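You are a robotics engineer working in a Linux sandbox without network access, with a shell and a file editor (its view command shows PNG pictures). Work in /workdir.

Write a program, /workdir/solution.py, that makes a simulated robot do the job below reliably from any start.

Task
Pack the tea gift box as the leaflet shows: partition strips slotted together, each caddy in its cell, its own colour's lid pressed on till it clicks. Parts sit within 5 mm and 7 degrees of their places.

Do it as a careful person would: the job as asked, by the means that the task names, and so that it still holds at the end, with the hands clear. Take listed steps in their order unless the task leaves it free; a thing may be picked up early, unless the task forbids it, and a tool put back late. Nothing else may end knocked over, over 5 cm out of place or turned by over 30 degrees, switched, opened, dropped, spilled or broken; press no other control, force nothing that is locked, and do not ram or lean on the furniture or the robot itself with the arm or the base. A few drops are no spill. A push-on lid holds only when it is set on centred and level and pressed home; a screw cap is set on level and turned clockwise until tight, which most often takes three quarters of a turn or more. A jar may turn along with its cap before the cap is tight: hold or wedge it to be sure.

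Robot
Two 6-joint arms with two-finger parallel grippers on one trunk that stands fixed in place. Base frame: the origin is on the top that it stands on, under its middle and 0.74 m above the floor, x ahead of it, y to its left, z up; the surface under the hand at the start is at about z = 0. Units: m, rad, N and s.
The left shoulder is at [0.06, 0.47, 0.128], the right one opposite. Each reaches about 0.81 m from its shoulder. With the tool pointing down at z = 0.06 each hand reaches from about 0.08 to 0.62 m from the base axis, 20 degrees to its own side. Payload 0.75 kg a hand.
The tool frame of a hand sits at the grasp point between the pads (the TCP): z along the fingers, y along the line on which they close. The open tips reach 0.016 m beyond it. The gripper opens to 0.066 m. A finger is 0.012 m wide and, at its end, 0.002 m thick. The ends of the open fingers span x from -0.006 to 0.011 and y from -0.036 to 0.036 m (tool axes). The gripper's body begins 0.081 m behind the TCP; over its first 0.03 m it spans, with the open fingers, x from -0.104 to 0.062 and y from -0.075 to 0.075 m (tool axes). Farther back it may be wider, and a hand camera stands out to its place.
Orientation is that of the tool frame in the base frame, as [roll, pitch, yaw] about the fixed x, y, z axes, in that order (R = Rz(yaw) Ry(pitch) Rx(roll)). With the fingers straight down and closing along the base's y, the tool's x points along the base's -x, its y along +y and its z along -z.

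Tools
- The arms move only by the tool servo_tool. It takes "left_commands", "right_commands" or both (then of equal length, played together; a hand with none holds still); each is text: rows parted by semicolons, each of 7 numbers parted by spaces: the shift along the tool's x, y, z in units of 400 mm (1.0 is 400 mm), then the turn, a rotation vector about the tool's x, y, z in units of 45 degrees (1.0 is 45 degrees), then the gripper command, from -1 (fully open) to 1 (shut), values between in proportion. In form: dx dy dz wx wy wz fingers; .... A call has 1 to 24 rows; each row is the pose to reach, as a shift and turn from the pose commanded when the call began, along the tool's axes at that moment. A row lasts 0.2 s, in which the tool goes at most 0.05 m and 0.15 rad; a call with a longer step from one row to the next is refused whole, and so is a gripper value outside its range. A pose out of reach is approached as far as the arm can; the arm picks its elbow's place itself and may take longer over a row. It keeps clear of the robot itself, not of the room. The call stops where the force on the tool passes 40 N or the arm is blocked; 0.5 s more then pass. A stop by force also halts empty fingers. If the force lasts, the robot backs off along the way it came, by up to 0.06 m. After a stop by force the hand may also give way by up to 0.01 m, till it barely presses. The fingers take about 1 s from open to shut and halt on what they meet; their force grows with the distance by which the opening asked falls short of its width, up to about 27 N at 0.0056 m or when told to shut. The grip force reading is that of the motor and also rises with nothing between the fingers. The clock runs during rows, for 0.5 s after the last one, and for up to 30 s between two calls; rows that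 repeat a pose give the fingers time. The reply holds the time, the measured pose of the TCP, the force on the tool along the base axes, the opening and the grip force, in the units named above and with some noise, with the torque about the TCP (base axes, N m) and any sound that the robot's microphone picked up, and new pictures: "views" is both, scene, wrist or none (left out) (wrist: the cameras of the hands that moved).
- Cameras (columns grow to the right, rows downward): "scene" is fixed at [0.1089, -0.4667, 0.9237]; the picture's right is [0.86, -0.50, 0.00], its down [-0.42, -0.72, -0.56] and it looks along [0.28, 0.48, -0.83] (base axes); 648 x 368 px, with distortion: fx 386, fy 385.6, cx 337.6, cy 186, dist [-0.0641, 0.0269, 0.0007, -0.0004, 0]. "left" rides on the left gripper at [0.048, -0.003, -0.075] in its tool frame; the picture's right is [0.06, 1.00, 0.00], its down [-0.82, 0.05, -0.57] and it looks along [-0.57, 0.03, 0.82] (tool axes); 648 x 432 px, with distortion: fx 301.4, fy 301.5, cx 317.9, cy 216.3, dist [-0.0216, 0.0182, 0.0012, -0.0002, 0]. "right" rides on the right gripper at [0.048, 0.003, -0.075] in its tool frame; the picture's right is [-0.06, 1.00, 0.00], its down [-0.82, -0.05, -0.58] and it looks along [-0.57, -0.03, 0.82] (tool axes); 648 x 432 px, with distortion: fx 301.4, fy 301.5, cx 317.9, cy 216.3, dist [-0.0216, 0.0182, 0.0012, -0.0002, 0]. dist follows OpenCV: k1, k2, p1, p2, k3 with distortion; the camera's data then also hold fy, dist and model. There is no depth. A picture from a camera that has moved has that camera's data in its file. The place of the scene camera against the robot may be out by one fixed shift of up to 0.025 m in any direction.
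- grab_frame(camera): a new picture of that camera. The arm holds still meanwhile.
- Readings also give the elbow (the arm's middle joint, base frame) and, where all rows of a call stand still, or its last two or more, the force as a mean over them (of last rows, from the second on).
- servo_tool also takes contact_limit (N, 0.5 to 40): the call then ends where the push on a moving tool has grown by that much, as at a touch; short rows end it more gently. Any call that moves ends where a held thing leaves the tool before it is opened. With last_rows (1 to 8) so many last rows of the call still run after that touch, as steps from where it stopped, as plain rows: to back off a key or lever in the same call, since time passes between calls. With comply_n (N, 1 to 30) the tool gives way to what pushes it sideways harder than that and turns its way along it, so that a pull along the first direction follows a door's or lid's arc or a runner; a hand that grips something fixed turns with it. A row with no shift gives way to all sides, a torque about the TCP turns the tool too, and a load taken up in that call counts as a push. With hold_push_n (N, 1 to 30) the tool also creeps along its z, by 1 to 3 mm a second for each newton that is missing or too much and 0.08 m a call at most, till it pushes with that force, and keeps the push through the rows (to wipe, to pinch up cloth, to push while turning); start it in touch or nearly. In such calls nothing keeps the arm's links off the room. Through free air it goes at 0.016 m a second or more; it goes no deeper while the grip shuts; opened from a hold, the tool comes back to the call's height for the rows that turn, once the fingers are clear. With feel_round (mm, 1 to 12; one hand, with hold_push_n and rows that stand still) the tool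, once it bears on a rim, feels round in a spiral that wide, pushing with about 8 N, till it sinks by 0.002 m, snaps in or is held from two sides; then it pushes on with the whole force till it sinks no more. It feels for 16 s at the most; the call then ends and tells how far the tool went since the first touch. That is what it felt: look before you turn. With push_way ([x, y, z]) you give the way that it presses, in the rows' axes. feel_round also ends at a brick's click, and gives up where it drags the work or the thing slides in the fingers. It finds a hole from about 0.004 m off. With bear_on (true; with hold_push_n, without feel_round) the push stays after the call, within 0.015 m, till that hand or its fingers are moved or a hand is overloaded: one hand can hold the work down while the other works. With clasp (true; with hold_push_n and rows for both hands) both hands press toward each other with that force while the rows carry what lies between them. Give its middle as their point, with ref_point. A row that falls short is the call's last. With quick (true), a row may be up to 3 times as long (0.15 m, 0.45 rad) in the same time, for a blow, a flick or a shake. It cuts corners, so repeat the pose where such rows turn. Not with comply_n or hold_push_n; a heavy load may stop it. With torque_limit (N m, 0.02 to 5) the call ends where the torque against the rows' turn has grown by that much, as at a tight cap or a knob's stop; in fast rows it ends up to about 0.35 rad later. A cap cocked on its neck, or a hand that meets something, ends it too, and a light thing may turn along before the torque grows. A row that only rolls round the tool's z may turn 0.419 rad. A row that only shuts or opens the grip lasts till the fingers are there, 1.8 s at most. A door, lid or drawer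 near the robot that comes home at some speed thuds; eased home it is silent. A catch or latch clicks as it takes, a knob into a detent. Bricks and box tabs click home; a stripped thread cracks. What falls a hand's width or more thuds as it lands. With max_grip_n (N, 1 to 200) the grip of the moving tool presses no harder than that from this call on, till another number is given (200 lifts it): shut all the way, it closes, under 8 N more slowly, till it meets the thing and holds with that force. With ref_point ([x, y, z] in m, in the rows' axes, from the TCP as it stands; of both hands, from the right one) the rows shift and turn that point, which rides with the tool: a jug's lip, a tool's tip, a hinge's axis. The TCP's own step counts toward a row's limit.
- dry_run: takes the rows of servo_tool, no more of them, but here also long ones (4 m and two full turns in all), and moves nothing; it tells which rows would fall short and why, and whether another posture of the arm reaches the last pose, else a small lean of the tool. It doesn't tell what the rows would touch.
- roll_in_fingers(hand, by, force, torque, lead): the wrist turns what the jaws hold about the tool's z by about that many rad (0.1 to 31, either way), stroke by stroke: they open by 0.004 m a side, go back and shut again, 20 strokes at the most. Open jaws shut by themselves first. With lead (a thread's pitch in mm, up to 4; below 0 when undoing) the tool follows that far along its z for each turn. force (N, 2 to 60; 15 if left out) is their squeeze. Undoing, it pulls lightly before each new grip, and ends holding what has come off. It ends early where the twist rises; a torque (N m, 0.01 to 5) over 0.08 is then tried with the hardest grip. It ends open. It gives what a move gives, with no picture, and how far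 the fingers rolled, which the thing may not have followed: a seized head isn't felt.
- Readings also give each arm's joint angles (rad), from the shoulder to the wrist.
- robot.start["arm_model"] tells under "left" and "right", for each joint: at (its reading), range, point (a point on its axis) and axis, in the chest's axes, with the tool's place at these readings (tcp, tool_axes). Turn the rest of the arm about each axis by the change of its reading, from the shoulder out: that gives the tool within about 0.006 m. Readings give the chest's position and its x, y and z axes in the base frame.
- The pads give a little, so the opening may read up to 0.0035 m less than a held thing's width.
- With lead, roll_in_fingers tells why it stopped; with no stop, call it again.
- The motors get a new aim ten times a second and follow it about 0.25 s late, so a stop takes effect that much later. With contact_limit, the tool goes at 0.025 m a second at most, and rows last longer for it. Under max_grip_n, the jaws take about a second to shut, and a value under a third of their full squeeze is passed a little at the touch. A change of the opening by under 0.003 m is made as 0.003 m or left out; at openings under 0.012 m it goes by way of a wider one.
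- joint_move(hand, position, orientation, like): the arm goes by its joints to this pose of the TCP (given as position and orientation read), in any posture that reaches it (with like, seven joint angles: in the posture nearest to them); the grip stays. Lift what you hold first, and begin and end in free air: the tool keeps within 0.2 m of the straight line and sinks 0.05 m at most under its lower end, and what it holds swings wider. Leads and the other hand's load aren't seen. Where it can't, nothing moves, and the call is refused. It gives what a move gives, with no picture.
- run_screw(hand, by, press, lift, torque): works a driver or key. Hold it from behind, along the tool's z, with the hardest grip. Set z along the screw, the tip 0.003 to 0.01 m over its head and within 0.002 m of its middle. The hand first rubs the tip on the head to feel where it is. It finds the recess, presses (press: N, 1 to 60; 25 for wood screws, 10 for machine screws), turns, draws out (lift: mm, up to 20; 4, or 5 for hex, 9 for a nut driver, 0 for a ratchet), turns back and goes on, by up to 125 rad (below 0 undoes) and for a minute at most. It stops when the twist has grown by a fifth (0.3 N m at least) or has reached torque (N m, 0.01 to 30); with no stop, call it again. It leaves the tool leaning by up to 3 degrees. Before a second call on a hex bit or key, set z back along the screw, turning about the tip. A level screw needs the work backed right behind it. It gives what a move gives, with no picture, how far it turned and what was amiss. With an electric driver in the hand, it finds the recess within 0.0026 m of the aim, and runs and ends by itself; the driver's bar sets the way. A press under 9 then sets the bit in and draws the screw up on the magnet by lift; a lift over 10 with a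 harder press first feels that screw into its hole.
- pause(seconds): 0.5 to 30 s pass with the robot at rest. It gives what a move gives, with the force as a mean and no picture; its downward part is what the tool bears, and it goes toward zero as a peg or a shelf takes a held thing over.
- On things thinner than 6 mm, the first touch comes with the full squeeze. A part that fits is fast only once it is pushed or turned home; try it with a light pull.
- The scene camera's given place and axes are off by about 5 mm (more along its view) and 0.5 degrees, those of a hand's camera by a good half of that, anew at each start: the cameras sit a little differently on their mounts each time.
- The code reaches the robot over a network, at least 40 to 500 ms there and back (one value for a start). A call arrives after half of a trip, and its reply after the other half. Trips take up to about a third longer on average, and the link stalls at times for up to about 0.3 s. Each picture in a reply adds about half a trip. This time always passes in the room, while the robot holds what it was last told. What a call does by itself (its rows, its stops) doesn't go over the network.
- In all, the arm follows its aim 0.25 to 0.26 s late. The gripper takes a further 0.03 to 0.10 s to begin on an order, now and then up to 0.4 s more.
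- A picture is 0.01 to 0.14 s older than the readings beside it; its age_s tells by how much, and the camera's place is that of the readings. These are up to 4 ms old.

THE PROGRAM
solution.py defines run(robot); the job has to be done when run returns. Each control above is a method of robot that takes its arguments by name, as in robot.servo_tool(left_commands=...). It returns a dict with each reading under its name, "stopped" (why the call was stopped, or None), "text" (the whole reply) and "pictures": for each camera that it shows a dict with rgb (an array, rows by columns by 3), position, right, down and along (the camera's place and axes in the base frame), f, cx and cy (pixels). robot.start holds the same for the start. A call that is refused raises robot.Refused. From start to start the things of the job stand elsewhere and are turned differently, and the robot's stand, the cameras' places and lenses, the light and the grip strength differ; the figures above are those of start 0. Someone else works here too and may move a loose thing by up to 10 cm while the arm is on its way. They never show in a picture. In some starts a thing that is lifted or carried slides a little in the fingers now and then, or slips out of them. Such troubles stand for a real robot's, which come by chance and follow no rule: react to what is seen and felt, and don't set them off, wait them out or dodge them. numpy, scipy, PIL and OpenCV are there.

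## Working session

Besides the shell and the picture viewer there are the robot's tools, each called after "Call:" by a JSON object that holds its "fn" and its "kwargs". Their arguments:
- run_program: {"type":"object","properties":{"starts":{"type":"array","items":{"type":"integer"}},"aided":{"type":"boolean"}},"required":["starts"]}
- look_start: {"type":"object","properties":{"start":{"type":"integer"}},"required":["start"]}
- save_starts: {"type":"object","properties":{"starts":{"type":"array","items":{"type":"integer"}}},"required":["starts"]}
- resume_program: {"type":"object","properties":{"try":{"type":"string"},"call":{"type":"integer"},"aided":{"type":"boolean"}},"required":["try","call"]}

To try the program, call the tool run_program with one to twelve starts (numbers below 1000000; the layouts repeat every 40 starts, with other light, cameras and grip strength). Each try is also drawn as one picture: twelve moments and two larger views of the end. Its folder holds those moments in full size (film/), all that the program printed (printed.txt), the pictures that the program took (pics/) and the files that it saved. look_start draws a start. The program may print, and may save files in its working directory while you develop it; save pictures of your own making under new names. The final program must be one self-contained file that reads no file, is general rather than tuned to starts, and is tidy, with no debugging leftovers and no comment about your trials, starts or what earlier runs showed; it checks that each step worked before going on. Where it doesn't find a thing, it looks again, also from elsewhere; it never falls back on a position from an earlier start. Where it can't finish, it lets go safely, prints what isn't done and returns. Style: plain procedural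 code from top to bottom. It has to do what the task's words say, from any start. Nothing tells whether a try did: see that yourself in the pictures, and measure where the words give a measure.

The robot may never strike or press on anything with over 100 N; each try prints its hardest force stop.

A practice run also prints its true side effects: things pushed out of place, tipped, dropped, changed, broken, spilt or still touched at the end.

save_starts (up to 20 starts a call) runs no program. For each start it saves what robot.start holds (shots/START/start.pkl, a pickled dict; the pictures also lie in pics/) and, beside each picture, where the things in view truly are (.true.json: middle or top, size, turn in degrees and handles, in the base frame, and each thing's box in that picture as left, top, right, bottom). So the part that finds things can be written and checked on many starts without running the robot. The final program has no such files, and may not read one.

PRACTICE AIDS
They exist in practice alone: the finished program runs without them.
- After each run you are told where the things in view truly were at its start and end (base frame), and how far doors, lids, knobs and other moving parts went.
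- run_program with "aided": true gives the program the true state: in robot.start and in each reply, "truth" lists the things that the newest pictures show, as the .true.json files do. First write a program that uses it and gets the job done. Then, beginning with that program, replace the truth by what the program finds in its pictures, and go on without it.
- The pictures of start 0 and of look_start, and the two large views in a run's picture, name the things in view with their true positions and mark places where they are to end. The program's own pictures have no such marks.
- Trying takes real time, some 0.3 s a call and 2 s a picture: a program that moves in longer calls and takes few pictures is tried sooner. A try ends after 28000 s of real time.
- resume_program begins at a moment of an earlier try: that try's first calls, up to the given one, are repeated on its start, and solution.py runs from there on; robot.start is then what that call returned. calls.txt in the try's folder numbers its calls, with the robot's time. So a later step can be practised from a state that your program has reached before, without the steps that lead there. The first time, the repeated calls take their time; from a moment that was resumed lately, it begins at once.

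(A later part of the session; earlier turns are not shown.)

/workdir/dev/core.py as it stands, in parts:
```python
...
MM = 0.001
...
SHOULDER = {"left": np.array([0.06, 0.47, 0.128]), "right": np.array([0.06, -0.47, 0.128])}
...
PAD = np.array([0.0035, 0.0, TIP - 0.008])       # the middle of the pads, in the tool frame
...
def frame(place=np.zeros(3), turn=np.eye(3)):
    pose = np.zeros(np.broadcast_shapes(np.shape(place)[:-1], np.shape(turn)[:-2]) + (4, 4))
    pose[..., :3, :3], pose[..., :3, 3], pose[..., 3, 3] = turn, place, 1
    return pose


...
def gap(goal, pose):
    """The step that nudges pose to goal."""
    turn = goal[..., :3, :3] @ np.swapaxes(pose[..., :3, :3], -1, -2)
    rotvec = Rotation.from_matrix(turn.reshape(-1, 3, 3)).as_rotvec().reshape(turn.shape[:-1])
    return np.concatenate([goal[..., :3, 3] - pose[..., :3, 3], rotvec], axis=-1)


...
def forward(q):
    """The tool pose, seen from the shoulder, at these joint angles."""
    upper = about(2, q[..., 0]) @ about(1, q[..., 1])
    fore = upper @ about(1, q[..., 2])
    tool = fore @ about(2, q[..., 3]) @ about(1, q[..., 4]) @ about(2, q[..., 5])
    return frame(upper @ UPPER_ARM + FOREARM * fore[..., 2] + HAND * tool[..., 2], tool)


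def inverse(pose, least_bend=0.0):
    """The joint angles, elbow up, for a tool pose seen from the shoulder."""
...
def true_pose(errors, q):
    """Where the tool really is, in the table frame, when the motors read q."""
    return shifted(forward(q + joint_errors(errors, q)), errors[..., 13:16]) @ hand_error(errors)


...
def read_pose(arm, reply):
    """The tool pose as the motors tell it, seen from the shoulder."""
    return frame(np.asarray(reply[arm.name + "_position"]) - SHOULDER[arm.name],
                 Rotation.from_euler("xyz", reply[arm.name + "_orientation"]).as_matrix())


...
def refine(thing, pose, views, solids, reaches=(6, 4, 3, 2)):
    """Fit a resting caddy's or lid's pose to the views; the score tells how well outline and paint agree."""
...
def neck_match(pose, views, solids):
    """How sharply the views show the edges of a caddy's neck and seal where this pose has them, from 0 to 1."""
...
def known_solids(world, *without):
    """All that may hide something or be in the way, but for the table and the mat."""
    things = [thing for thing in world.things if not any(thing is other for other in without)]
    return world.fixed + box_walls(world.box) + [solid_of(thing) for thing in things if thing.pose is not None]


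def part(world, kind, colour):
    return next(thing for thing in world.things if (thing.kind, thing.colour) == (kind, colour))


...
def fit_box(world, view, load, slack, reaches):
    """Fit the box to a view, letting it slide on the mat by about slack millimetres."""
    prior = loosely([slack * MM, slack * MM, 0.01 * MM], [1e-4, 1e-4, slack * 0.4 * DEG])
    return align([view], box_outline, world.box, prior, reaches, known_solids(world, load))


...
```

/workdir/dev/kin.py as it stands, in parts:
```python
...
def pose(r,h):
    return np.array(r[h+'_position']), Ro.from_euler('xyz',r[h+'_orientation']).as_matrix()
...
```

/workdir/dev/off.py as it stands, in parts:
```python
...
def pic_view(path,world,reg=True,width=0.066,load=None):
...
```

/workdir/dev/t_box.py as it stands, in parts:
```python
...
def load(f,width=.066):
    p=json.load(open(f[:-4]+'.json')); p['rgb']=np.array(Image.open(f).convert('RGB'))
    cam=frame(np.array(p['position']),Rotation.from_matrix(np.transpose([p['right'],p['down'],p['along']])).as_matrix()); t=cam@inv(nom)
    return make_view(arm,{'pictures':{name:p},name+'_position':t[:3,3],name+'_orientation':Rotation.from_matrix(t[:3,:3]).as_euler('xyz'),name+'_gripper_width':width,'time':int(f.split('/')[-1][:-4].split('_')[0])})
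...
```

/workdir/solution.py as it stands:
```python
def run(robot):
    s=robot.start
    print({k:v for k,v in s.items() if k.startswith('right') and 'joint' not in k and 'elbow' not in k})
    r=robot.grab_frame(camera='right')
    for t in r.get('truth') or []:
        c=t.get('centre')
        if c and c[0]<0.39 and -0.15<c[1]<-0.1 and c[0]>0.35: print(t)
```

```bash
cd /workdir/dev; cat > t_w4.py <<'E'
from off import *
w,n=pickle.load(open('/workdir/runs/038_start4032/w19.pkl','rb'))
P='/workdir/runs/037_start4032/pics/'
lid=part(w,'lid','black'); cad=part(w,'caddy','black'); lid.pose=None
a=w.arms[1]
for n in ['678','679','691','698']:
    a,v=pic_view(P+n+'_right.png',w,width=0.046 if n=='691' else 0.066)
    tool=v.camera@inv(a.mount); b=fit_box(w,v,None,1,(5,3,2)); w.box=b.pose
    print(n,v.registered,'read',forward(v.q)[:3,3]+SHOULDER['right'],'bias',gap(tool,true_pose(a.errors,v.q))[:3]/MM,'box',b.pose[:2,3]/MM,round(b.share,2),'pads-place',(inv(b.pose)@tool@frame(PAD)-cad.place)[:3,3]/MM)
    if n=='679':
        for r in ((14,9,6,4,3,2),(6,4,3,2)):
          for d in ([0,0],[1,0],[0,1],[-1,0],[0,-1]):
            p=b.pose@cad.place; p[:2,3]+=np.array([0.8,-1.1])*MM+np.array(d)*MM
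            f=refine(cad,p,[v],known_solids(w,cad),r); print('   ',r[0],d,round(f.share,2),round(neck_match(f.pose,[v],known_solids(w,cad)),2),(inv(b.pose)@f.pose-cad.place)[:3,3]/MM)
r={'right_position': [0.3753, -0.132, 0.0912], 'right_orientation': [3.102, -0.017, -2.332]}
print('638',(inv(w.box)@true_pose(a.errors,inverse(read_pose(a,r)))@frame(PAD)-cad.place)[:3,3]/MM)
E
python t_w4.py
```

```text
678 True read [ 0.37 -0.07  0.18] bias [ 0.05 -0.19 -0.07] box [-0.76  0.27] 0.86 pads-place [ -0.95  58.17 120.82]
679 True read [ 0.38 -0.13  0.17] bias [-0.24  0.7   0.34] box [-0.57  0.19] 0.98 pads-place [ -0.09  -0.64 119.02]
    14 [0, 0] 0.86 0.52 [-0.13 -1.82 -0.14]
    14 [1, 0] 0.87 0.52 [-0.13 -1.82 -0.14]
    14 [0, 1] 0.86 0.52 [-0.13 -1.82 -0.14]
    14 [-1, 0] 0.86 0.52 [-0.13 -1.82 -0.14]
    14 [0, -1] 0.87 0.52 [-0.13 -1.82 -0.14]
    6 [0, 0] 0.86 0.52 [-0.13 -1.82 -0.14]
    6 [1, 0] 0.86 0.52 [-0.13 -1.82 -0.14]
    6 [0, 1] 0.86 0.52 [-0.13 -1.82 -0.14]
    6 [-1, 0] 0.86 0.52 [-0.13 -1.81 -0.14]
    6 [0, -1] 0.87 0.52 [-0.13 -1.82 -0.14]
691 True read [ 0.38 -0.13  0.12] bias [0.01 0.33 0.22] box [-0.44  0.18] 1.0 pads-place [ 1.59 -2.22 59.45]
698 True read [ 0.38 -0.13  0.18] bias [-0.16  0.31  0.24] box [-0.47  0.13] 0.98 pads-place [  0.39  -0.33 119.31]
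638 [-1.02 -0.77 35.02]
```

Call:
{"fn": "resume_program", "kwargs": {"try": "037_start4032", "call": 637, "aided": true}}

```text
start 4032: the program ran to its end; ended at 1084 s after 1 calls; force stops 0; side effects: ts black lid is still touched; picture: runs/040_start4032/film.png
truly, at the start (base frame, m): long partition strip middle [0.497, -0.05, 0.031], turned -90.0 degrees; short partition strip middle [0.234, -0.05, 0.031], turned -90.0 degrees; short partition strip middle [0.272, -0.05, 0.031], turned -90.0 degrees; short partition strip middle [0.31, -0.05, 0.031], turned -90.0 degrees; tea caddy middle [0.458, 0.295, 0.043], turned 103.0 degrees; tea caddy middle [0.277, 0.085, 0.043], turned 161.0 degrees; tea caddy middle [0.375, 0.321, 0.043], turned 122.0 degrees; tea caddy middle [0.478, 0.126, 0.043], turned -14.0 degrees; tea caddy middle [0.486, 0.208, 0.043], turned -56.0 degrees; tea caddy middle [0.372, 0.12, 0.043], turned -78.0 degrees; tea caddy middle [0.228, 0.208, 0.043], turned 57.0 degrees; tea caddy middle [0.173, 0.298, 0.023], turned 92.0 degrees; red caddy lid middle [0.372, -0.22, 0.016], turned -90.0 degrees; orange caddy lid middle [0.248, -0.295, 0.016], turned 49.0 degrees; yellow caddy lid middle [0.224, -0.386, 0.016], turned 14.0 degrees; white caddy lid middle [0.255, -0.198, 0.016], turned 104.0 degrees
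truly, at the end (base frame, m): long partition strip middle [0.399, -0.05, 0.035], turned -90.0 degrees; short partition strip middle [0.399, -0.104, 0.035], turned -180.0 degrees; short partition strip middle [0.399, 0.004, 0.035], turned 0.0 degrees; short partition strip middle [0.399, -0.05, 0.035], turned -180.0 degrees; tea caddy middle [0.428, 0.031, 0.047], turned 88.0 degrees; tea caddy middle [0.428, -0.022, 0.047], turned -170.0 degrees; tea caddy middle [0.425, -0.077, 0.047], turned 62.0 degrees; tea caddy middle [0.427, -0.132, 0.047], turned -28.0 degrees; tea caddy middle [0.373, 0.032, 0.047], turned -41.0 degrees; tea caddy middle [0.371, -0.023, 0.047], turned -78.0 degrees; tea caddy middle [0.372, -0.075, 0.047], turned 26.0 degrees; tea caddy middle [0.373, -0.132, 0.047], turned -100.0 degrees; red caddy lid middle [0.428, 0.031, 0.078], turned -105.0 degrees; orange caddy lid middle [0.428, -0.022, 0.078], turned 49.0 degrees; yellow caddy lid middle [0.425, -0.077, 0.078], turned 89.0 degrees; green caddy lid middle [0.427, -0.132, 0.078], turned -95.0 degrees
{'right_position': [0.3756, -0.132, 0.0914], 'right_orientation': [3.103, -0.018, -2.332], 'right_contact_force': [1.3, 1.6, 4.9], 'right_torque': [-0.31, 0.16, 0.02], 'right_gripper_width': 0.0446, 'right_gripper_force': 28.8}
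{'name': 'tea caddy', 'centre': [0.373, -0.132, 0.047], 'size': [0.046, 0.046, 0.07], 'yaw': -100.0, 'tilt': 0, 'foot_top_z': [0.012, 0.082]}
```

Call:
{"fn": "resume_program", "kwargs": {"try": "037_start4032", "call": 635, "aided": true}}

```text
start 4032: the program ran to its end; ended at 1082 s after 1 calls; force stops 0; side effects: ts black lid is still touched; picture: runs/041_start4032/film.png
truly, at the start (base frame, m): long partition strip middle [0.497, -0.05, 0.031], turned -90.0 degrees; short partition strip middle [0.234, -0.05, 0.031], turned -90.0 degrees; short partition strip middle [0.272, -0.05, 0.031], turned -90.0 degrees; short partition strip middle [0.31, -0.05, 0.031], turned -90.0 degrees; tea caddy middle [0.458, 0.295, 0.043], turned 103.0 degrees; tea caddy middle [0.277, 0.085, 0.043], turned 161.0 degrees; tea caddy middle [0.375, 0.321, 0.043], turned 122.0 degrees; tea caddy middle [0.478, 0.126, 0.043], turned -14.0 degrees; tea caddy middle [0.486, 0.208, 0.043], turned -56.0 degrees; tea caddy middle [0.372, 0.12, 0.043], turned -78.0 degrees; tea caddy middle [0.228, 0.208, 0.043], turned 57.0 degrees; tea caddy middle [0.173, 0.298, 0.023], turned 92.0 degrees; red caddy lid middle [0.372, -0.22, 0.016], turned -90.0 degrees; orange caddy lid middle [0.248, -0.295, 0.016], turned 49.0 degrees; yellow caddy lid middle [0.224, -0.386, 0.016], turned 14.0 degrees; white caddy lid middle [0.255, -0.198, 0.016], turned 104.0 degrees
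truly, at the end (base frame, m): long partition strip middle [0.399, -0.05, 0.035], turned -90.0 degrees; short partition strip middle [0.399, -0.104, 0.035], turned -180.0 degrees; short partition strip middle [0.399, 0.004, 0.035], turned 0.0 degrees; short partition strip middle [0.399, -0.05, 0.035], turned -180.0 degrees; tea caddy middle [0.428, 0.031, 0.047], turned 88.0 degrees; tea caddy middle [0.428, -0.022, 0.047], turned -170.0 degrees; tea caddy middle [0.425, -0.077, 0.047], turned 62.0 degrees; tea caddy middle [0.427, -0.132, 0.047], turned -28.0 degrees; tea caddy middle [0.373, 0.032, 0.047], turned -41.0 degrees; tea caddy middle [0.371, -0.023, 0.047], turned -78.0 degrees; tea caddy middle [0.372, -0.075, 0.047], turned 26.0 degrees; tea caddy middle [0.373, -0.133, 0.047], turned -100.0 degrees; red caddy lid middle [0.428, 0.031, 0.078], turned -105.0 degrees; orange caddy lid middle [0.428, -0.022, 0.078], turned 49.0 degrees; yellow caddy lid middle [0.425, -0.077, 0.078], turned 89.0 degrees; green caddy lid middle [0.427, -0.132, 0.078], turned -95.0 degrees
{'right_position': [0.3763, -0.133, 0.1084], 'right_orientation': [3.107, -0.016, -2.337], 'right_contact_force': [11.8, 12.2, 0.6], 'right_torque': [-0.26, 0.19, 0.01], 'right_gripper_width': 0.0446, 'right_gripper_force': 28.8}
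{'name': 'tea caddy', 'centre': [0.373, -0.133, 0.047], 'size': [0.046, 0.046, 0.07], 'yaw': -100.0, 'tilt': 0, 'foot_top_z': [0.012, 0.082]}
```

```bash
cp /workdir/dev/final_037.py /workdir/solution.py; md5sum /workdir/solution.py; cd /workdir/dev; ls; ls s; wc -l s/*.py
```

```text
7adca18d653b44d743d1cb3946d873df  /workdir/solution.py
__pycache__
ba.py
build.py
cam.py
cfg.json
core.py
core_029.py
core_old.py
e1.py
e2.py
ed.py
errm.py
fin.py
final_029.py
final_032.py
final_037.py
fing.py
fing2.py
kin.py
lg.py
lint.py
mont.py
mosaic.py
mv.py
off.py
pics.py
plot.py
rec.py
s
s_v17
s_v27
s_v28
s_v32
st.py
summ.py
t_arc.py
t_arc2.py
t_arc3.py
t_band.py
t_blk.py
t_blk2.py
t_blk3.py
t_body.py
t_box.py
t_cal.py
t_cov.py
t_dim.py
t_dir.py
t_f.py
t_h.py
t_hold.py
t_ik.py
t_jam.py
t_jump.py
t_lag.py
t_lag2.py
t_leaf.py
t_lid.py
t_lid2.py
t_lid3.py
t_load.py
t_loc.py
t_ly.py
t_mount.py
t_mount2.py
t_n.py
t_neck0.py
t_neck1.py
t_neck2.py
t_neck3.py
t_neck4.py
t_neck5.py
t_plan.py
t_pr.py
t_prs.py
t_push.py
t_q.py
t_q2.py
t_search.py
t_sg.py
t_shape.py
t_sim.py
t_slip.py
t_stiff.py
t_str.py
t_str2.py
t_str3.py
t_str4.py
t_tr.py
t_w1.py
t_w2.py
t_w3.py
t_w4.py
t_wall.py
t_wall2.py
viz.py
x_desc.py
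x_dev.py
x_dry.py
x_fing.py
x_move.py
x_press.py
x_ramp.py
x_survey.py
x_wall.py
10_head.py
20_geom.py
30_edges.py
40_calib.py
50_move.py
60_things.py
70_plan.py
80_work.py
90_main.py
   91 s/10_head.py
  126 s/20_geom.py
  159 s/30_edges.py
  194 s/40_calib.py
  159 s/50_move.py
  368 s/60_things.py
  198 s/70_plan.py
  441 s/80_work.py
   58 s/90_main.py
 1794 total
```

```bash
cd /workdir/dev; cat s/10_head.py s/20_geom.py s/30_edges.py
```

```text
"""Pack the tea gift box: partition strips, then each row of caddies and their lids.

The arms' readings are off by degrees, so each arm first learns its errors from what its hand camera sees
of the box and the mat. All planning is done in the table frame: its origin lies on the table under the
middle of the box as it was found, x points to the leaflet, y to the left and z up. Poses are 4 x 4 matrices.
"""
from functools import partial
from itertools import product
from types import SimpleNamespace as Record

import cv2
import numpy as np
from numpy.linalg import inv, norm
from scipy.optimize import linear_sum_assignment
from scipy.spatial.transform import Rotation

X, Y, Z = np.eye(3)
MM = 0.001
DEG = np.pi / 180

# The kit.
MAT_LOW, MAT_HIGH = np.array([-0.183, -0.38, 0.0]), np.array([0.127, 0.38, 0.008])
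MAT_TOP = MAT_HIGH[2]
BOX = np.array([0.0555, 0.1134, 0.0427])         # half depth, half length, height of the rim
WALL, LINER, LINER_TOP, FLOOR = 0.0027, 0.0045, 0.0414, 0.0124
PITCH = 0.054                                    # from cell to cell
HALF = {"long strip": np.array([0.002, 0.109, 0.023]), "short strip": np.array([0.002, 0.0515, 0.023]),
        "caddy": np.array([0.0229, 0.0229, 0.035]), "lid": np.array([0.0232, 0.0232, 0.008])}
NECK_RADIUS, NECK_HEIGHT, SEAL_RADIUS = 0.020, 0.0115, 0.0169
HOLDERS = {"long strip": [0.097], "short strip": [-0.090, -0.128, -0.166]}
LID_SEAT = 0.032                                 # from a caddy's middle to that of its lid
LEAFLET_FOOT, LEAFLET_SLOPE, LEAFLET_SIZE = 0.1376, 0.572, (0.42, 0.31)
TABLE_BACK = 0.318                               # where the table meets the wall of the room
PLAN_PITCH, PLAN_OFFSET = 0.0335, -0.101         # the leaflet's view from above, and its place from the middle
PAINT = {"red": (160, 44, 42), "orange": (205, 115, 48), "yellow": (195, 168, 36), "green": (55, 125, 56),
         "white": (200, 200, 196), "blue": (48, 86, 170), "purple": (108, 66, 148), "black": (50, 50, 51)}
MAT_PAINT, NECK_PAINT = np.array([78, 89, 96]), np.full(3, 115)

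# The robot.
SHOULDER = {"left": np.array([0.06, 0.47, 0.128]), "right": np.array([0.06, -0.47, 0.128])}
UPPER_ARM, FOREARM, HAND = np.array([0.05955, 0.0, 0.3]), 0.3, 0.1997
JOINT_LOW = np.array([-3.0, -1.75, 0.30, -3.0, 0.15, -3.0])
JOINT_HIGH = np.array([3.0, 1.18, 2.95, 3.0, 2.15, 3.0])
# Points of the hand (tool frame), and how far from the foot of its own arm the robot keeps each of them.
GUARDED = np.array([[0, 0.041, -0.039], [0, -0.041, -0.039], [-0.084, 0, -0.098], [0, 0, 0.01]])
GUARD, ARM_FOOT = np.array([0.151, 0.151, 0.139, 0.127]), np.array([0, 0, -0.106])
ARM_BASE, POST = np.array([0.1, 0.1, 0.02]), np.array([0.05, 0.05, 0.6])      # half sizes
FULL_OPENING, TIP = 0.066, 0.0173
PAD = np.array([0.0035, 0.0, TIP - 0.008])       # the middle of the pads, in the tool frame
FRICTION_LAG = np.array([1.4, 8.3, 6.5, 3.0, 3.5, 3.0]) * MM       # rad by which a joint trails its aim
STIFFNESS = np.array([43, 265, 227, 78, 37, 10])                   # N m per rad
# Spread of an arm's unknown errors: joint zeros, sag under gravity, shoulder's place, hand's pose.
ERROR_SPREAD = np.r_[np.array([3, 1.5, 1.5, 4, 3, 4, 2, 2, 1, 2, 1, 1, 1]) * DEG, 0.03, 0.03, 0.003,
                     np.full(3, 1 * MM), np.full(3, 0.4 * DEG)]
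POSE_SPREAD = np.r_[np.full(3, 0.5 * MM), np.full(3, 0.12 * DEG)]  # what these errors leave unexplained

# Where the left hand takes its pictures (base frame: x, y, z, heading, lean); the right hand's are mirrored.
BOX_STANDS = [(0.33, 0.05, 0.19, 0, -5), (0.21, 0.03, 0.17, 0, 10), (0.36, 0.04, 0.15, -40, 25),
              (0.38, 0.13, 0.17, -80, 15)]
TABLE_STANDS = [(0.50, 0.40, 0.27, -90, -20), (0.40, 0.45, 0.27, -135, -20), (0.35, 0.40, 0.27, 0, -20),
                (0.45, 0.29, 0.22, 0, -8), (0.35, 0.20, 0.27, 0, -20), (0.28, 0.30, 0.27, 0, -20),
                (0.20, 0.25, 0.27, -135, -20), (0.10, 0.25, 0.27, -90, -20), (0.12, 0.25, 0.27, -45, -20)]
LEAFLET_STANDS = [(0.40, 0.10, 0.24, 0, 15), (0.36, 0.0, 0.22, -15, 25)]
REST_STAND = (0.24, 0.33, 0.22, -38, 0)

# Ways to hold a part: the lean of the fingers (degrees), and how far ahead of and above its middle the pads lie (mm).
GRASPS = {"long strip": [(lean, ahead, 17) for lean in (0, 15, 25) for ahead in (-27, 27)],
          "short strip": [(lean, ahead, 17) for lean in (0, 15, 25) for ahead in (-23, 23)],
          "caddy": [(0, 0, 23), (10, 0, 23), (20, 0, 23.5), (28, 0, 24), (50, 0, 10), (60, 0, 10), (70, 0, 10),
                    *[(way * lean, way * ahead, above) for way in (1, -1) for lean, ahead, above in
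                      ((50, 0, 20), (65, -4, 18), (90, -4, 18), (90, 0, 0), (110, 0, 0), (90, -4, -24), (110, -4, -24),
                       (120, -4, -24), (130, -4, -24), (155, 0, -24))]],
          "lid": [(0, 0, 3), (10, 0, 3.8), (20, 0, 4.3), (28, 0, 4.5)]}
SPREAD_FINGERS = {"long strip": 0.022, "short strip": 0.022, "caddy": 0.058, "lid": 0.058}
ENTRY = {"long strip": 0.030, "short strip": 0.046, "caddy": 0.046, "lid": 0.011}    # first touch, above the place
CARRY_HEIGHT = 0.10                              # of the underside of a part
VIEW_HEIGHT = 0.085                              # of the hand over its grasp, to look at a part

# Colour contrasts across an edge, from outside to inside.
REDDER, WARMER, BRIGHTER = np.array([0.7, -0.7, 0]), np.array([0.7, 0, -0.7]), np.full(3, 0.58)
ANY = np.zeros(3)


class Trouble(Exception):
    """Something went wrong that another try may mend."""


class Hopeless(Exception):
    """A step cannot be finished."""


# ---------------------------------------------------------------- poses and kinematics

def unit(v):
    return v / np.maximum(norm(v, axis=-1, keepdims=True), 1e-12)


def wrapped(angle):
    return (angle + np.pi) % (2 * np.pi) - np.pi


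def about(axis, angle):
    """Rotation matrices about the x, y or z axis (0, 1, 2)."""
    i, j = (axis + 1) % 3, (axis + 2) % 3
    turn = np.zeros(np.shape(angle) + (3, 3))
    turn[..., axis, axis] = 1
    turn[..., i, i] = turn[..., j, j] = np.cos(angle)
    turn[..., j, i] = np.sin(angle)
    turn[..., i, j] = -np.sin(angle)
    return turn


def frame(place=np.zeros(3), turn=np.eye(3)):
    pose = np.zeros(np.broadcast_shapes(np.shape(place)[:-1], np.shape(turn)[:-2]) + (4, 4))
    pose[..., :3, :3], pose[..., :3, 3], pose[..., 3, 3] = turn, place, 1
    return pose


def apply(pose, points):
    return points @ np.swapaxes(pose[..., :3, :3], -1, -2) + pose[..., None, :3, 3]


def shifted(pose, by):
    return frame(pose[..., :3, 3] + by, pose[..., :3, :3])


def raised(pose, by):
    return shifted(pose, by * Z)


def nudged(pose, step):
    """The pose shifted by step[:3] and turned about its own origin by the rotation vector step[3:]."""
    return frame(pose[:3, 3] + step[:3], Rotation.from_rotvec(step[3:]).as_matrix() @ pose[:3, :3])


def gap(goal, pose):
    """The step that nudges pose to goal."""
    turn = goal[..., :3, :3] @ np.swapaxes(pose[..., :3, :3], -1, -2)
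    rotvec = Rotation.from_matrix(turn.reshape(-1, 3, 3)).as_rotvec().reshape(turn.shape[:-1])
    return np.concatenate([goal[..., :3, 3] - pose[..., :3, 3], rotvec], axis=-1)


def apart(pose, other):
    """How far two poses of a part differ, by their middles and their z axes."""
    return norm(np.r_[pose[:3, 3] - other[:3, 3], 0.04 * (pose[:3, 2] - other[:3, 2])])


def pointing(place, heading, lean=0.0, roll=0.0):
    """A tool pose with the fingers down, leaning so that they point along the heading."""
    return frame(place, about(2, heading) @ about(1, -lean) @ about(0, roll) @ np.diag([-1.0, 1, -1]))


def forward(q):
    """The tool pose, seen from the shoulder, at these joint angles."""
    upper = about(2, q[..., 0]) @ about(1, q[..., 1])
    fore = upper @ about(1, q[..., 2])
    tool = fore @ about(2, q[..., 3]) @ about(1, q[..., 4]) @ about(2, q[..., 5])
    return frame(upper @ UPPER_ARM + FOREARM * fore[..., 2] + HAND * tool[..., 2], tool)


def inverse(pose, least_bend=0.0):
    """The joint angles, elbow up, for a tool pose seen from the shoulder."""
    x, y, z = np.moveaxis(pose[..., :3, 3] - HAND * pose[..., :3, 2], -1, 0)
    upper, crank = norm(UPPER_ARM), np.arctan2(UPPER_ARM[0], UPPER_ARM[2])
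    stretch = (x * x + y * y + z * z - upper ** 2 - FOREARM ** 2) / (2 * upper * FOREARM)
    bend = np.arccos(np.clip(stretch, -1, np.cos(least_bend)))
    waist = np.arctan2(y, x)
    lift = np.arctan2(np.hypot(x, y), z) - crank - np.arctan2(FOREARM * np.sin(bend), upper + FOREARM * np.cos(bend))
    rest = about(1, -lift - bend - crank) @ about(2, -waist) @ pose[..., :3, :3]
    return np.stack([waist, lift, bend + crank, np.arctan2(rest[..., 1, 2], rest[..., 0, 2]),
                     np.arccos(np.clip(rest[..., 2, 2], -1, 1)), np.arctan2(rest[..., 2, 1], -rest[..., 2, 0])], -1)


def joint_errors(errors, q):
    """By how much the joints really differ from the readings q: their zeros, and their sag under gravity."""
    q = q + 0 * errors[..., :6]
    slope, roll, bend = q[..., 1] + q[..., 2], q[..., 3], q[..., 4]
    upper, fore = np.sin(q[..., 1] + 0.2), np.sin(slope)
    hand = np.cos(slope) * np.cos(roll) * np.sin(bend) + np.sin(slope) * np.cos(bend)
    give = np.moveaxis(errors[..., 6:13], -1, 0) * 0.3
    sag = np.stack([0 * fore, give[0] * upper + give[1] * fore + give[2] * hand, give[3] * fore + give[4] * hand,
                    -give[5] * np.sin(slope) * np.sin(roll) * np.sin(bend),
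                    give[6] * (np.cos(slope) * np.sin(bend) + np.sin(slope) * np.cos(roll) * np.cos(bend)),
                    0 * fore], -1)
    return errors[..., :6] + sag


def hand_error(errors):
    """The real tool's pose in the frame that the joints give it."""
    return frame(errors[..., 16:19], about(0, errors[..., 19]) @ about(1, errors[..., 20]) @ about(2, errors[..., 21]))


def true_pose(errors, q):
    """Where the tool really is, in the table frame, when the motors read q."""
    return shifted(forward(q + joint_errors(errors, q)), errors[..., 13:16]) @ hand_error(errors)


def joints_for(arm, pose):
    """The motor readings at which the tool really has this pose, or comes nearest to it with the elbow still bent."""
    q = wanted = inverse(shifted(pose @ inv(hand_error(arm.errors)), -arm.errors[13:16]), least_bend=0.15)
    for _ in range(4):
        q = wanted - joint_errors(arm.errors, q)
    return q


def body_room(q):
    """How far the hand is from where the robot would stop it for coming too near its own arm."""
    return (norm(apply(forward(q), GUARDED) - ARM_FOOT, axis=-1) - GUARD).min(-1)


def in_reach(arm, poses):
    """Which of these tool poses the arm can take."""
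    q = joints_for(arm, poses)
    exact = norm(true_pose(arm.errors, q)[..., :3, 3] - poses[..., :3, 3], axis=-1) < MM
    return exact & (body_room(q) > 0) & np.all((q > JOINT_LOW) & (q < JOINT_HIGH), axis=-1)


# ---------------------------------------------------------------- fitting outlines to pictures
# An outline is an array with a row for each edge point: place, tangent, way to the inside, colour contrast.

def project(view, points):
    """Pixels and depths of points."""
    local = (points - view.camera[:3, 3]) @ view.camera[:3, :3]
    return local[..., :2] / np.maximum(local[..., 2:], MM) * view.focal + view.centre, local[..., 2]


def sample(image, pixels):
    """An image's values at these pixels, interpolated."""
    flat = pixels.reshape(len(pixels), -1, 2).astype(np.float32)
    values = cv2.remap(image, flat[..., 0], flat[..., 1], cv2.INTER_LINEAR)
    return values.reshape(pixels.shape[:-1] + image.shape[2:])


def lookup(image, pixels):
    """Nearest pixels of an image; those outside take the border's value."""
    return image[np.clip(pixels[..., 1] + 0.5, 0, image.shape[0] - 1).astype(int),
                 np.clip(pixels[..., 0] + 0.5, 0, image.shape[1] - 1).astype(int)]


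def edge_points(points, tangent, inside, contrast):
    return np.concatenate(np.broadcast_arrays(points, tangent, inside, contrast), axis=-1)


def line(start, end, inside, contrast, spacing=0.004):
    """The outline of a straight edge."""
    start, end = np.asarray(start, float), np.asarray(end, float)
    count = max(int(norm(end - start) / spacing), 2)
    return edge_points(np.linspace(start, end, count + 2)[1:-1], unit(end - start), inside, contrast)


def edges_in(pose, outline):
    """An outline given in a pose's own frame, in the frame around it."""
    return np.c_[apply(pose, outline[:, :3]), outline[:, 3:6] @ pose[:3, :3].T, outline[:, 6:9] @ pose[:3, :3].T,
                 outline[:, 9:]]


def block_outline(low, high, eye, contrast, spacing=0.004):
    """The silhouette of a block with its sides along the axes."""
    lines = [np.zeros((0, 12))]
    for i, j, k in ((0, 1, 2), (1, 2, 0), (2, 0, 1)):
        for side_j, side_k in ((-1, -1), (-1, 1), (1, -1), (1, 1)):
            start = np.array(low, float)
            start[j], start[k] = (high if side_j > 0 else low)[j], (high if side_k > 0 else low)[k]
            end = start.copy()
            end[i] = high[i]
            faces_j, faces_k = (eye - start)[j] * side_j > 0, (eye - start)[k] * side_k > 0
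            if faces_j != faces_k and high[i] - low[i] > 0.01:
                inside = -side_k * np.eye(3)[k] if faces_j else -side_j * np.eye(3)[j]
                lines.append(line(start, end, inside, contrast, spacing))
    return np.concatenate(lines)


def distance_to(solids, points):
    """Signed distance from points to the nearest of some solids (pose, half sizes, is it round)."""
    nearest = np.full(points.shape[:-1], np.inf)
    for pose, half, is_round in solids:
        local = np.abs((points - pose[:3, 3]) @ pose[:3, :3])
        if is_round:
            out = np.stack([np.hypot(local[..., 0], local[..., 1]) - half[0], local[..., 2] - half[2]], -1)
        else:
            out = local - half
        nearest = np.minimum(nearest, norm(np.maximum(out, 0), axis=-1) + np.minimum(out.max(-1), 0))
    return nearest


def hidden(solids, eye, points):
    """Which points lie behind one of the solids."""
    behind = np.zeros(points.shape[:-1], bool)
    for pose, half, is_round in solids:
        start = (eye - pose[:3, 3]) @ pose[:3, :3]
        way = (points - eye) @ pose[:3, :3] + 1e-9
        size = half + (MM if is_round else -0.3 * MM)
        ends = np.stack([(-size - start) / way, (size - start) / way])
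        enter, leave = ends.min(0).max(-1), ends.max(0).min(-1)
        if is_round:
            speed = (way[..., :2] ** 2).sum(-1)
            middle = -(way[..., :2] @ start[:2]) / speed
            span = np.sqrt(np.maximum(middle ** 2 - (start[:2] @ start[:2] - size[0] ** 2) / speed, 0))
            enter, leave = np.maximum(enter, middle - span), np.minimum(leave, middle + span)
        behind |= (enter < leave) & (enter < 1) & (leave > 0)
    return behind


def find_edges(view, outline, reach, thin=False):
    """Look across the outline, up to reach pixels each way, for its edges (or for thin bright lines).

    Gives the points in sight, their normals in the picture, and the offsets and strengths found.
    """
    pixels, depth = project(view, outline[:, :3])
    in_sight = (depth > 0.02) & lookup(view.free, pixels)
    outline, pixels = outline[in_sight], pixels[in_sight]
    if not len(outline):
        return outline[:, :3], pixels, np.zeros(0), np.zeros(0)
    along = unit(project(view, outline[:, :3] + 1e-4 * outline[:, 3:6])[0] - pixels)
    inward = project(view, outline[:, :3] + 1e-4 * outline[:, 6:9])[0] - pixels
    normal = along[:, ::-1] * [1, -1]
    normal *= np.where((inward * normal).sum(1) < 0, -1, 1)[:, None]
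    offsets = np.arange(-reach - 2.5, reach + 2.6, 0.5)
    spread = np.array([-3, -1.5, 0, 1.5, 3] if thin else [-1.5, 0, 1.5])
    across = pixels[:, None, None] + normal[:, None, None] * offsets[:, None, None]
    profile = sample(view.image, across + along[:, None, None] * spread[:, None]).mean(2)
    step = np.minimum(profile[:, 4:-4] - profile[:, :-8], profile[:, 4:-4] - profile[:, 8:]) if thin \
        else profile[:, 6:-2] - profile[:, 2:-6]
    contrast = outline[:, None, 9:]
    strength = np.where(contrast.any(-1), (step * contrast).sum(-1), norm(step, axis=-1))
    offsets = offsets[5:-5]
    before, peak, after = strength[:, :-2], strength[:, 1:-1], strength[:, 2:]
    crest = np.where((peak >= before) & (peak > after), peak, 0)
    best = np.arange(len(outline)), np.argmax(np.sqrt(np.maximum(crest, 0)) * np.exp(-0.7 * (offsets / reach) ** 2), 1)
    bow = np.minimum(before[best] - 2 * peak[best] + after[best], -1e-6)
    found = offsets[best[1]] + np.clip(0.25 * (before - after)[best] / bow, -0.5, 0.5)
    return outline[:, :3], normal, found, crest[best]


def align(views, edges_of, pose, prior, reaches, solids=(), lines_of=None):
    """Move a pose till the outline that belongs to it lies on the edges in the views.

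    edges_of and lines_of give edges and thin lines in the pose's own frame, for an eye in that frame. The
    prior is the inverse covariance of the pose. Gives the pose, what the pictures tell about it (an inverse
    covariance, and the step they alone would add), how many points were in sight and the share that fit.
    """
    first, told, pull, count, fitting = pose, np.zeros((6, 6)), np.zeros(6), 0, 0
    for reach in reaches:
        slopes, misses, count = [np.zeros((0, 6))], [np.zeros(0)], 0
        for view in views:
            eye = view.camera[:3, 3]
            for source, thin in [(edges_of, False)] + [(lines_of, True)] * (lines_of is not None and reach <= 4):
                outline = source((eye - pose[:3, 3]) @ pose[:3, :3])
                outline[:, :9] = (outline[:, :9].reshape(-1, 3) @ pose[:3, :3].T).reshape(-1, 9)
                outline[:, :3] += pose[:3, 3]
                outline = outline[~hidden(solids, eye, outline[:, :3])]
                points, normal, miss, strength = find_edges(view, outline, reach, thin)
                local = (points - eye) @ view.camera[:3, :3]
                across = normal * view.focal / local[:, 2:]
                slope = np.c_[across, -(across * local[:, :2]).sum(1) / local[:, 2]] @ view.camera[:3, :3].T
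                found = strength > (5 if thin else 7)
                slopes.append(np.c_[slope, np.cross(points - pose[:3, 3], slope)][found])
                misses.append(miss[found])
                count += found.sum() if thin else len(points)
        slope, miss = np.concatenate(slopes), np.concatenate(misses)
        step, drift, scale = np.zeros(6), gap(pose, first), reach / 4
        for _ in range(5):
            weight = 1 / (1 + ((miss - slope @ step) / scale) ** 2) / (2.5 * scale) ** 2
            told = slope.T @ (slope * weight[:, None])
            step = np.linalg.solve(told + prior, slope.T @ (weight * miss) - prior @ drift)
        pose, pull = nudged(pose, step), prior @ (drift + step)
        fitting = np.sum(np.abs(miss - slope @ step) < 1.2)
    return Record(pose=pose, told=told, rest=np.linalg.solve(told + 1e-3 * prior, pull), count=count,
                  share=fitting / max(count, 1))


def loosely(shift, turn):
    """A prior with these spreads."""
    return np.diag(1 / np.r_[np.broadcast_to(shift, 3), np.broadcast_to(turn, 3)] ** 2)
```

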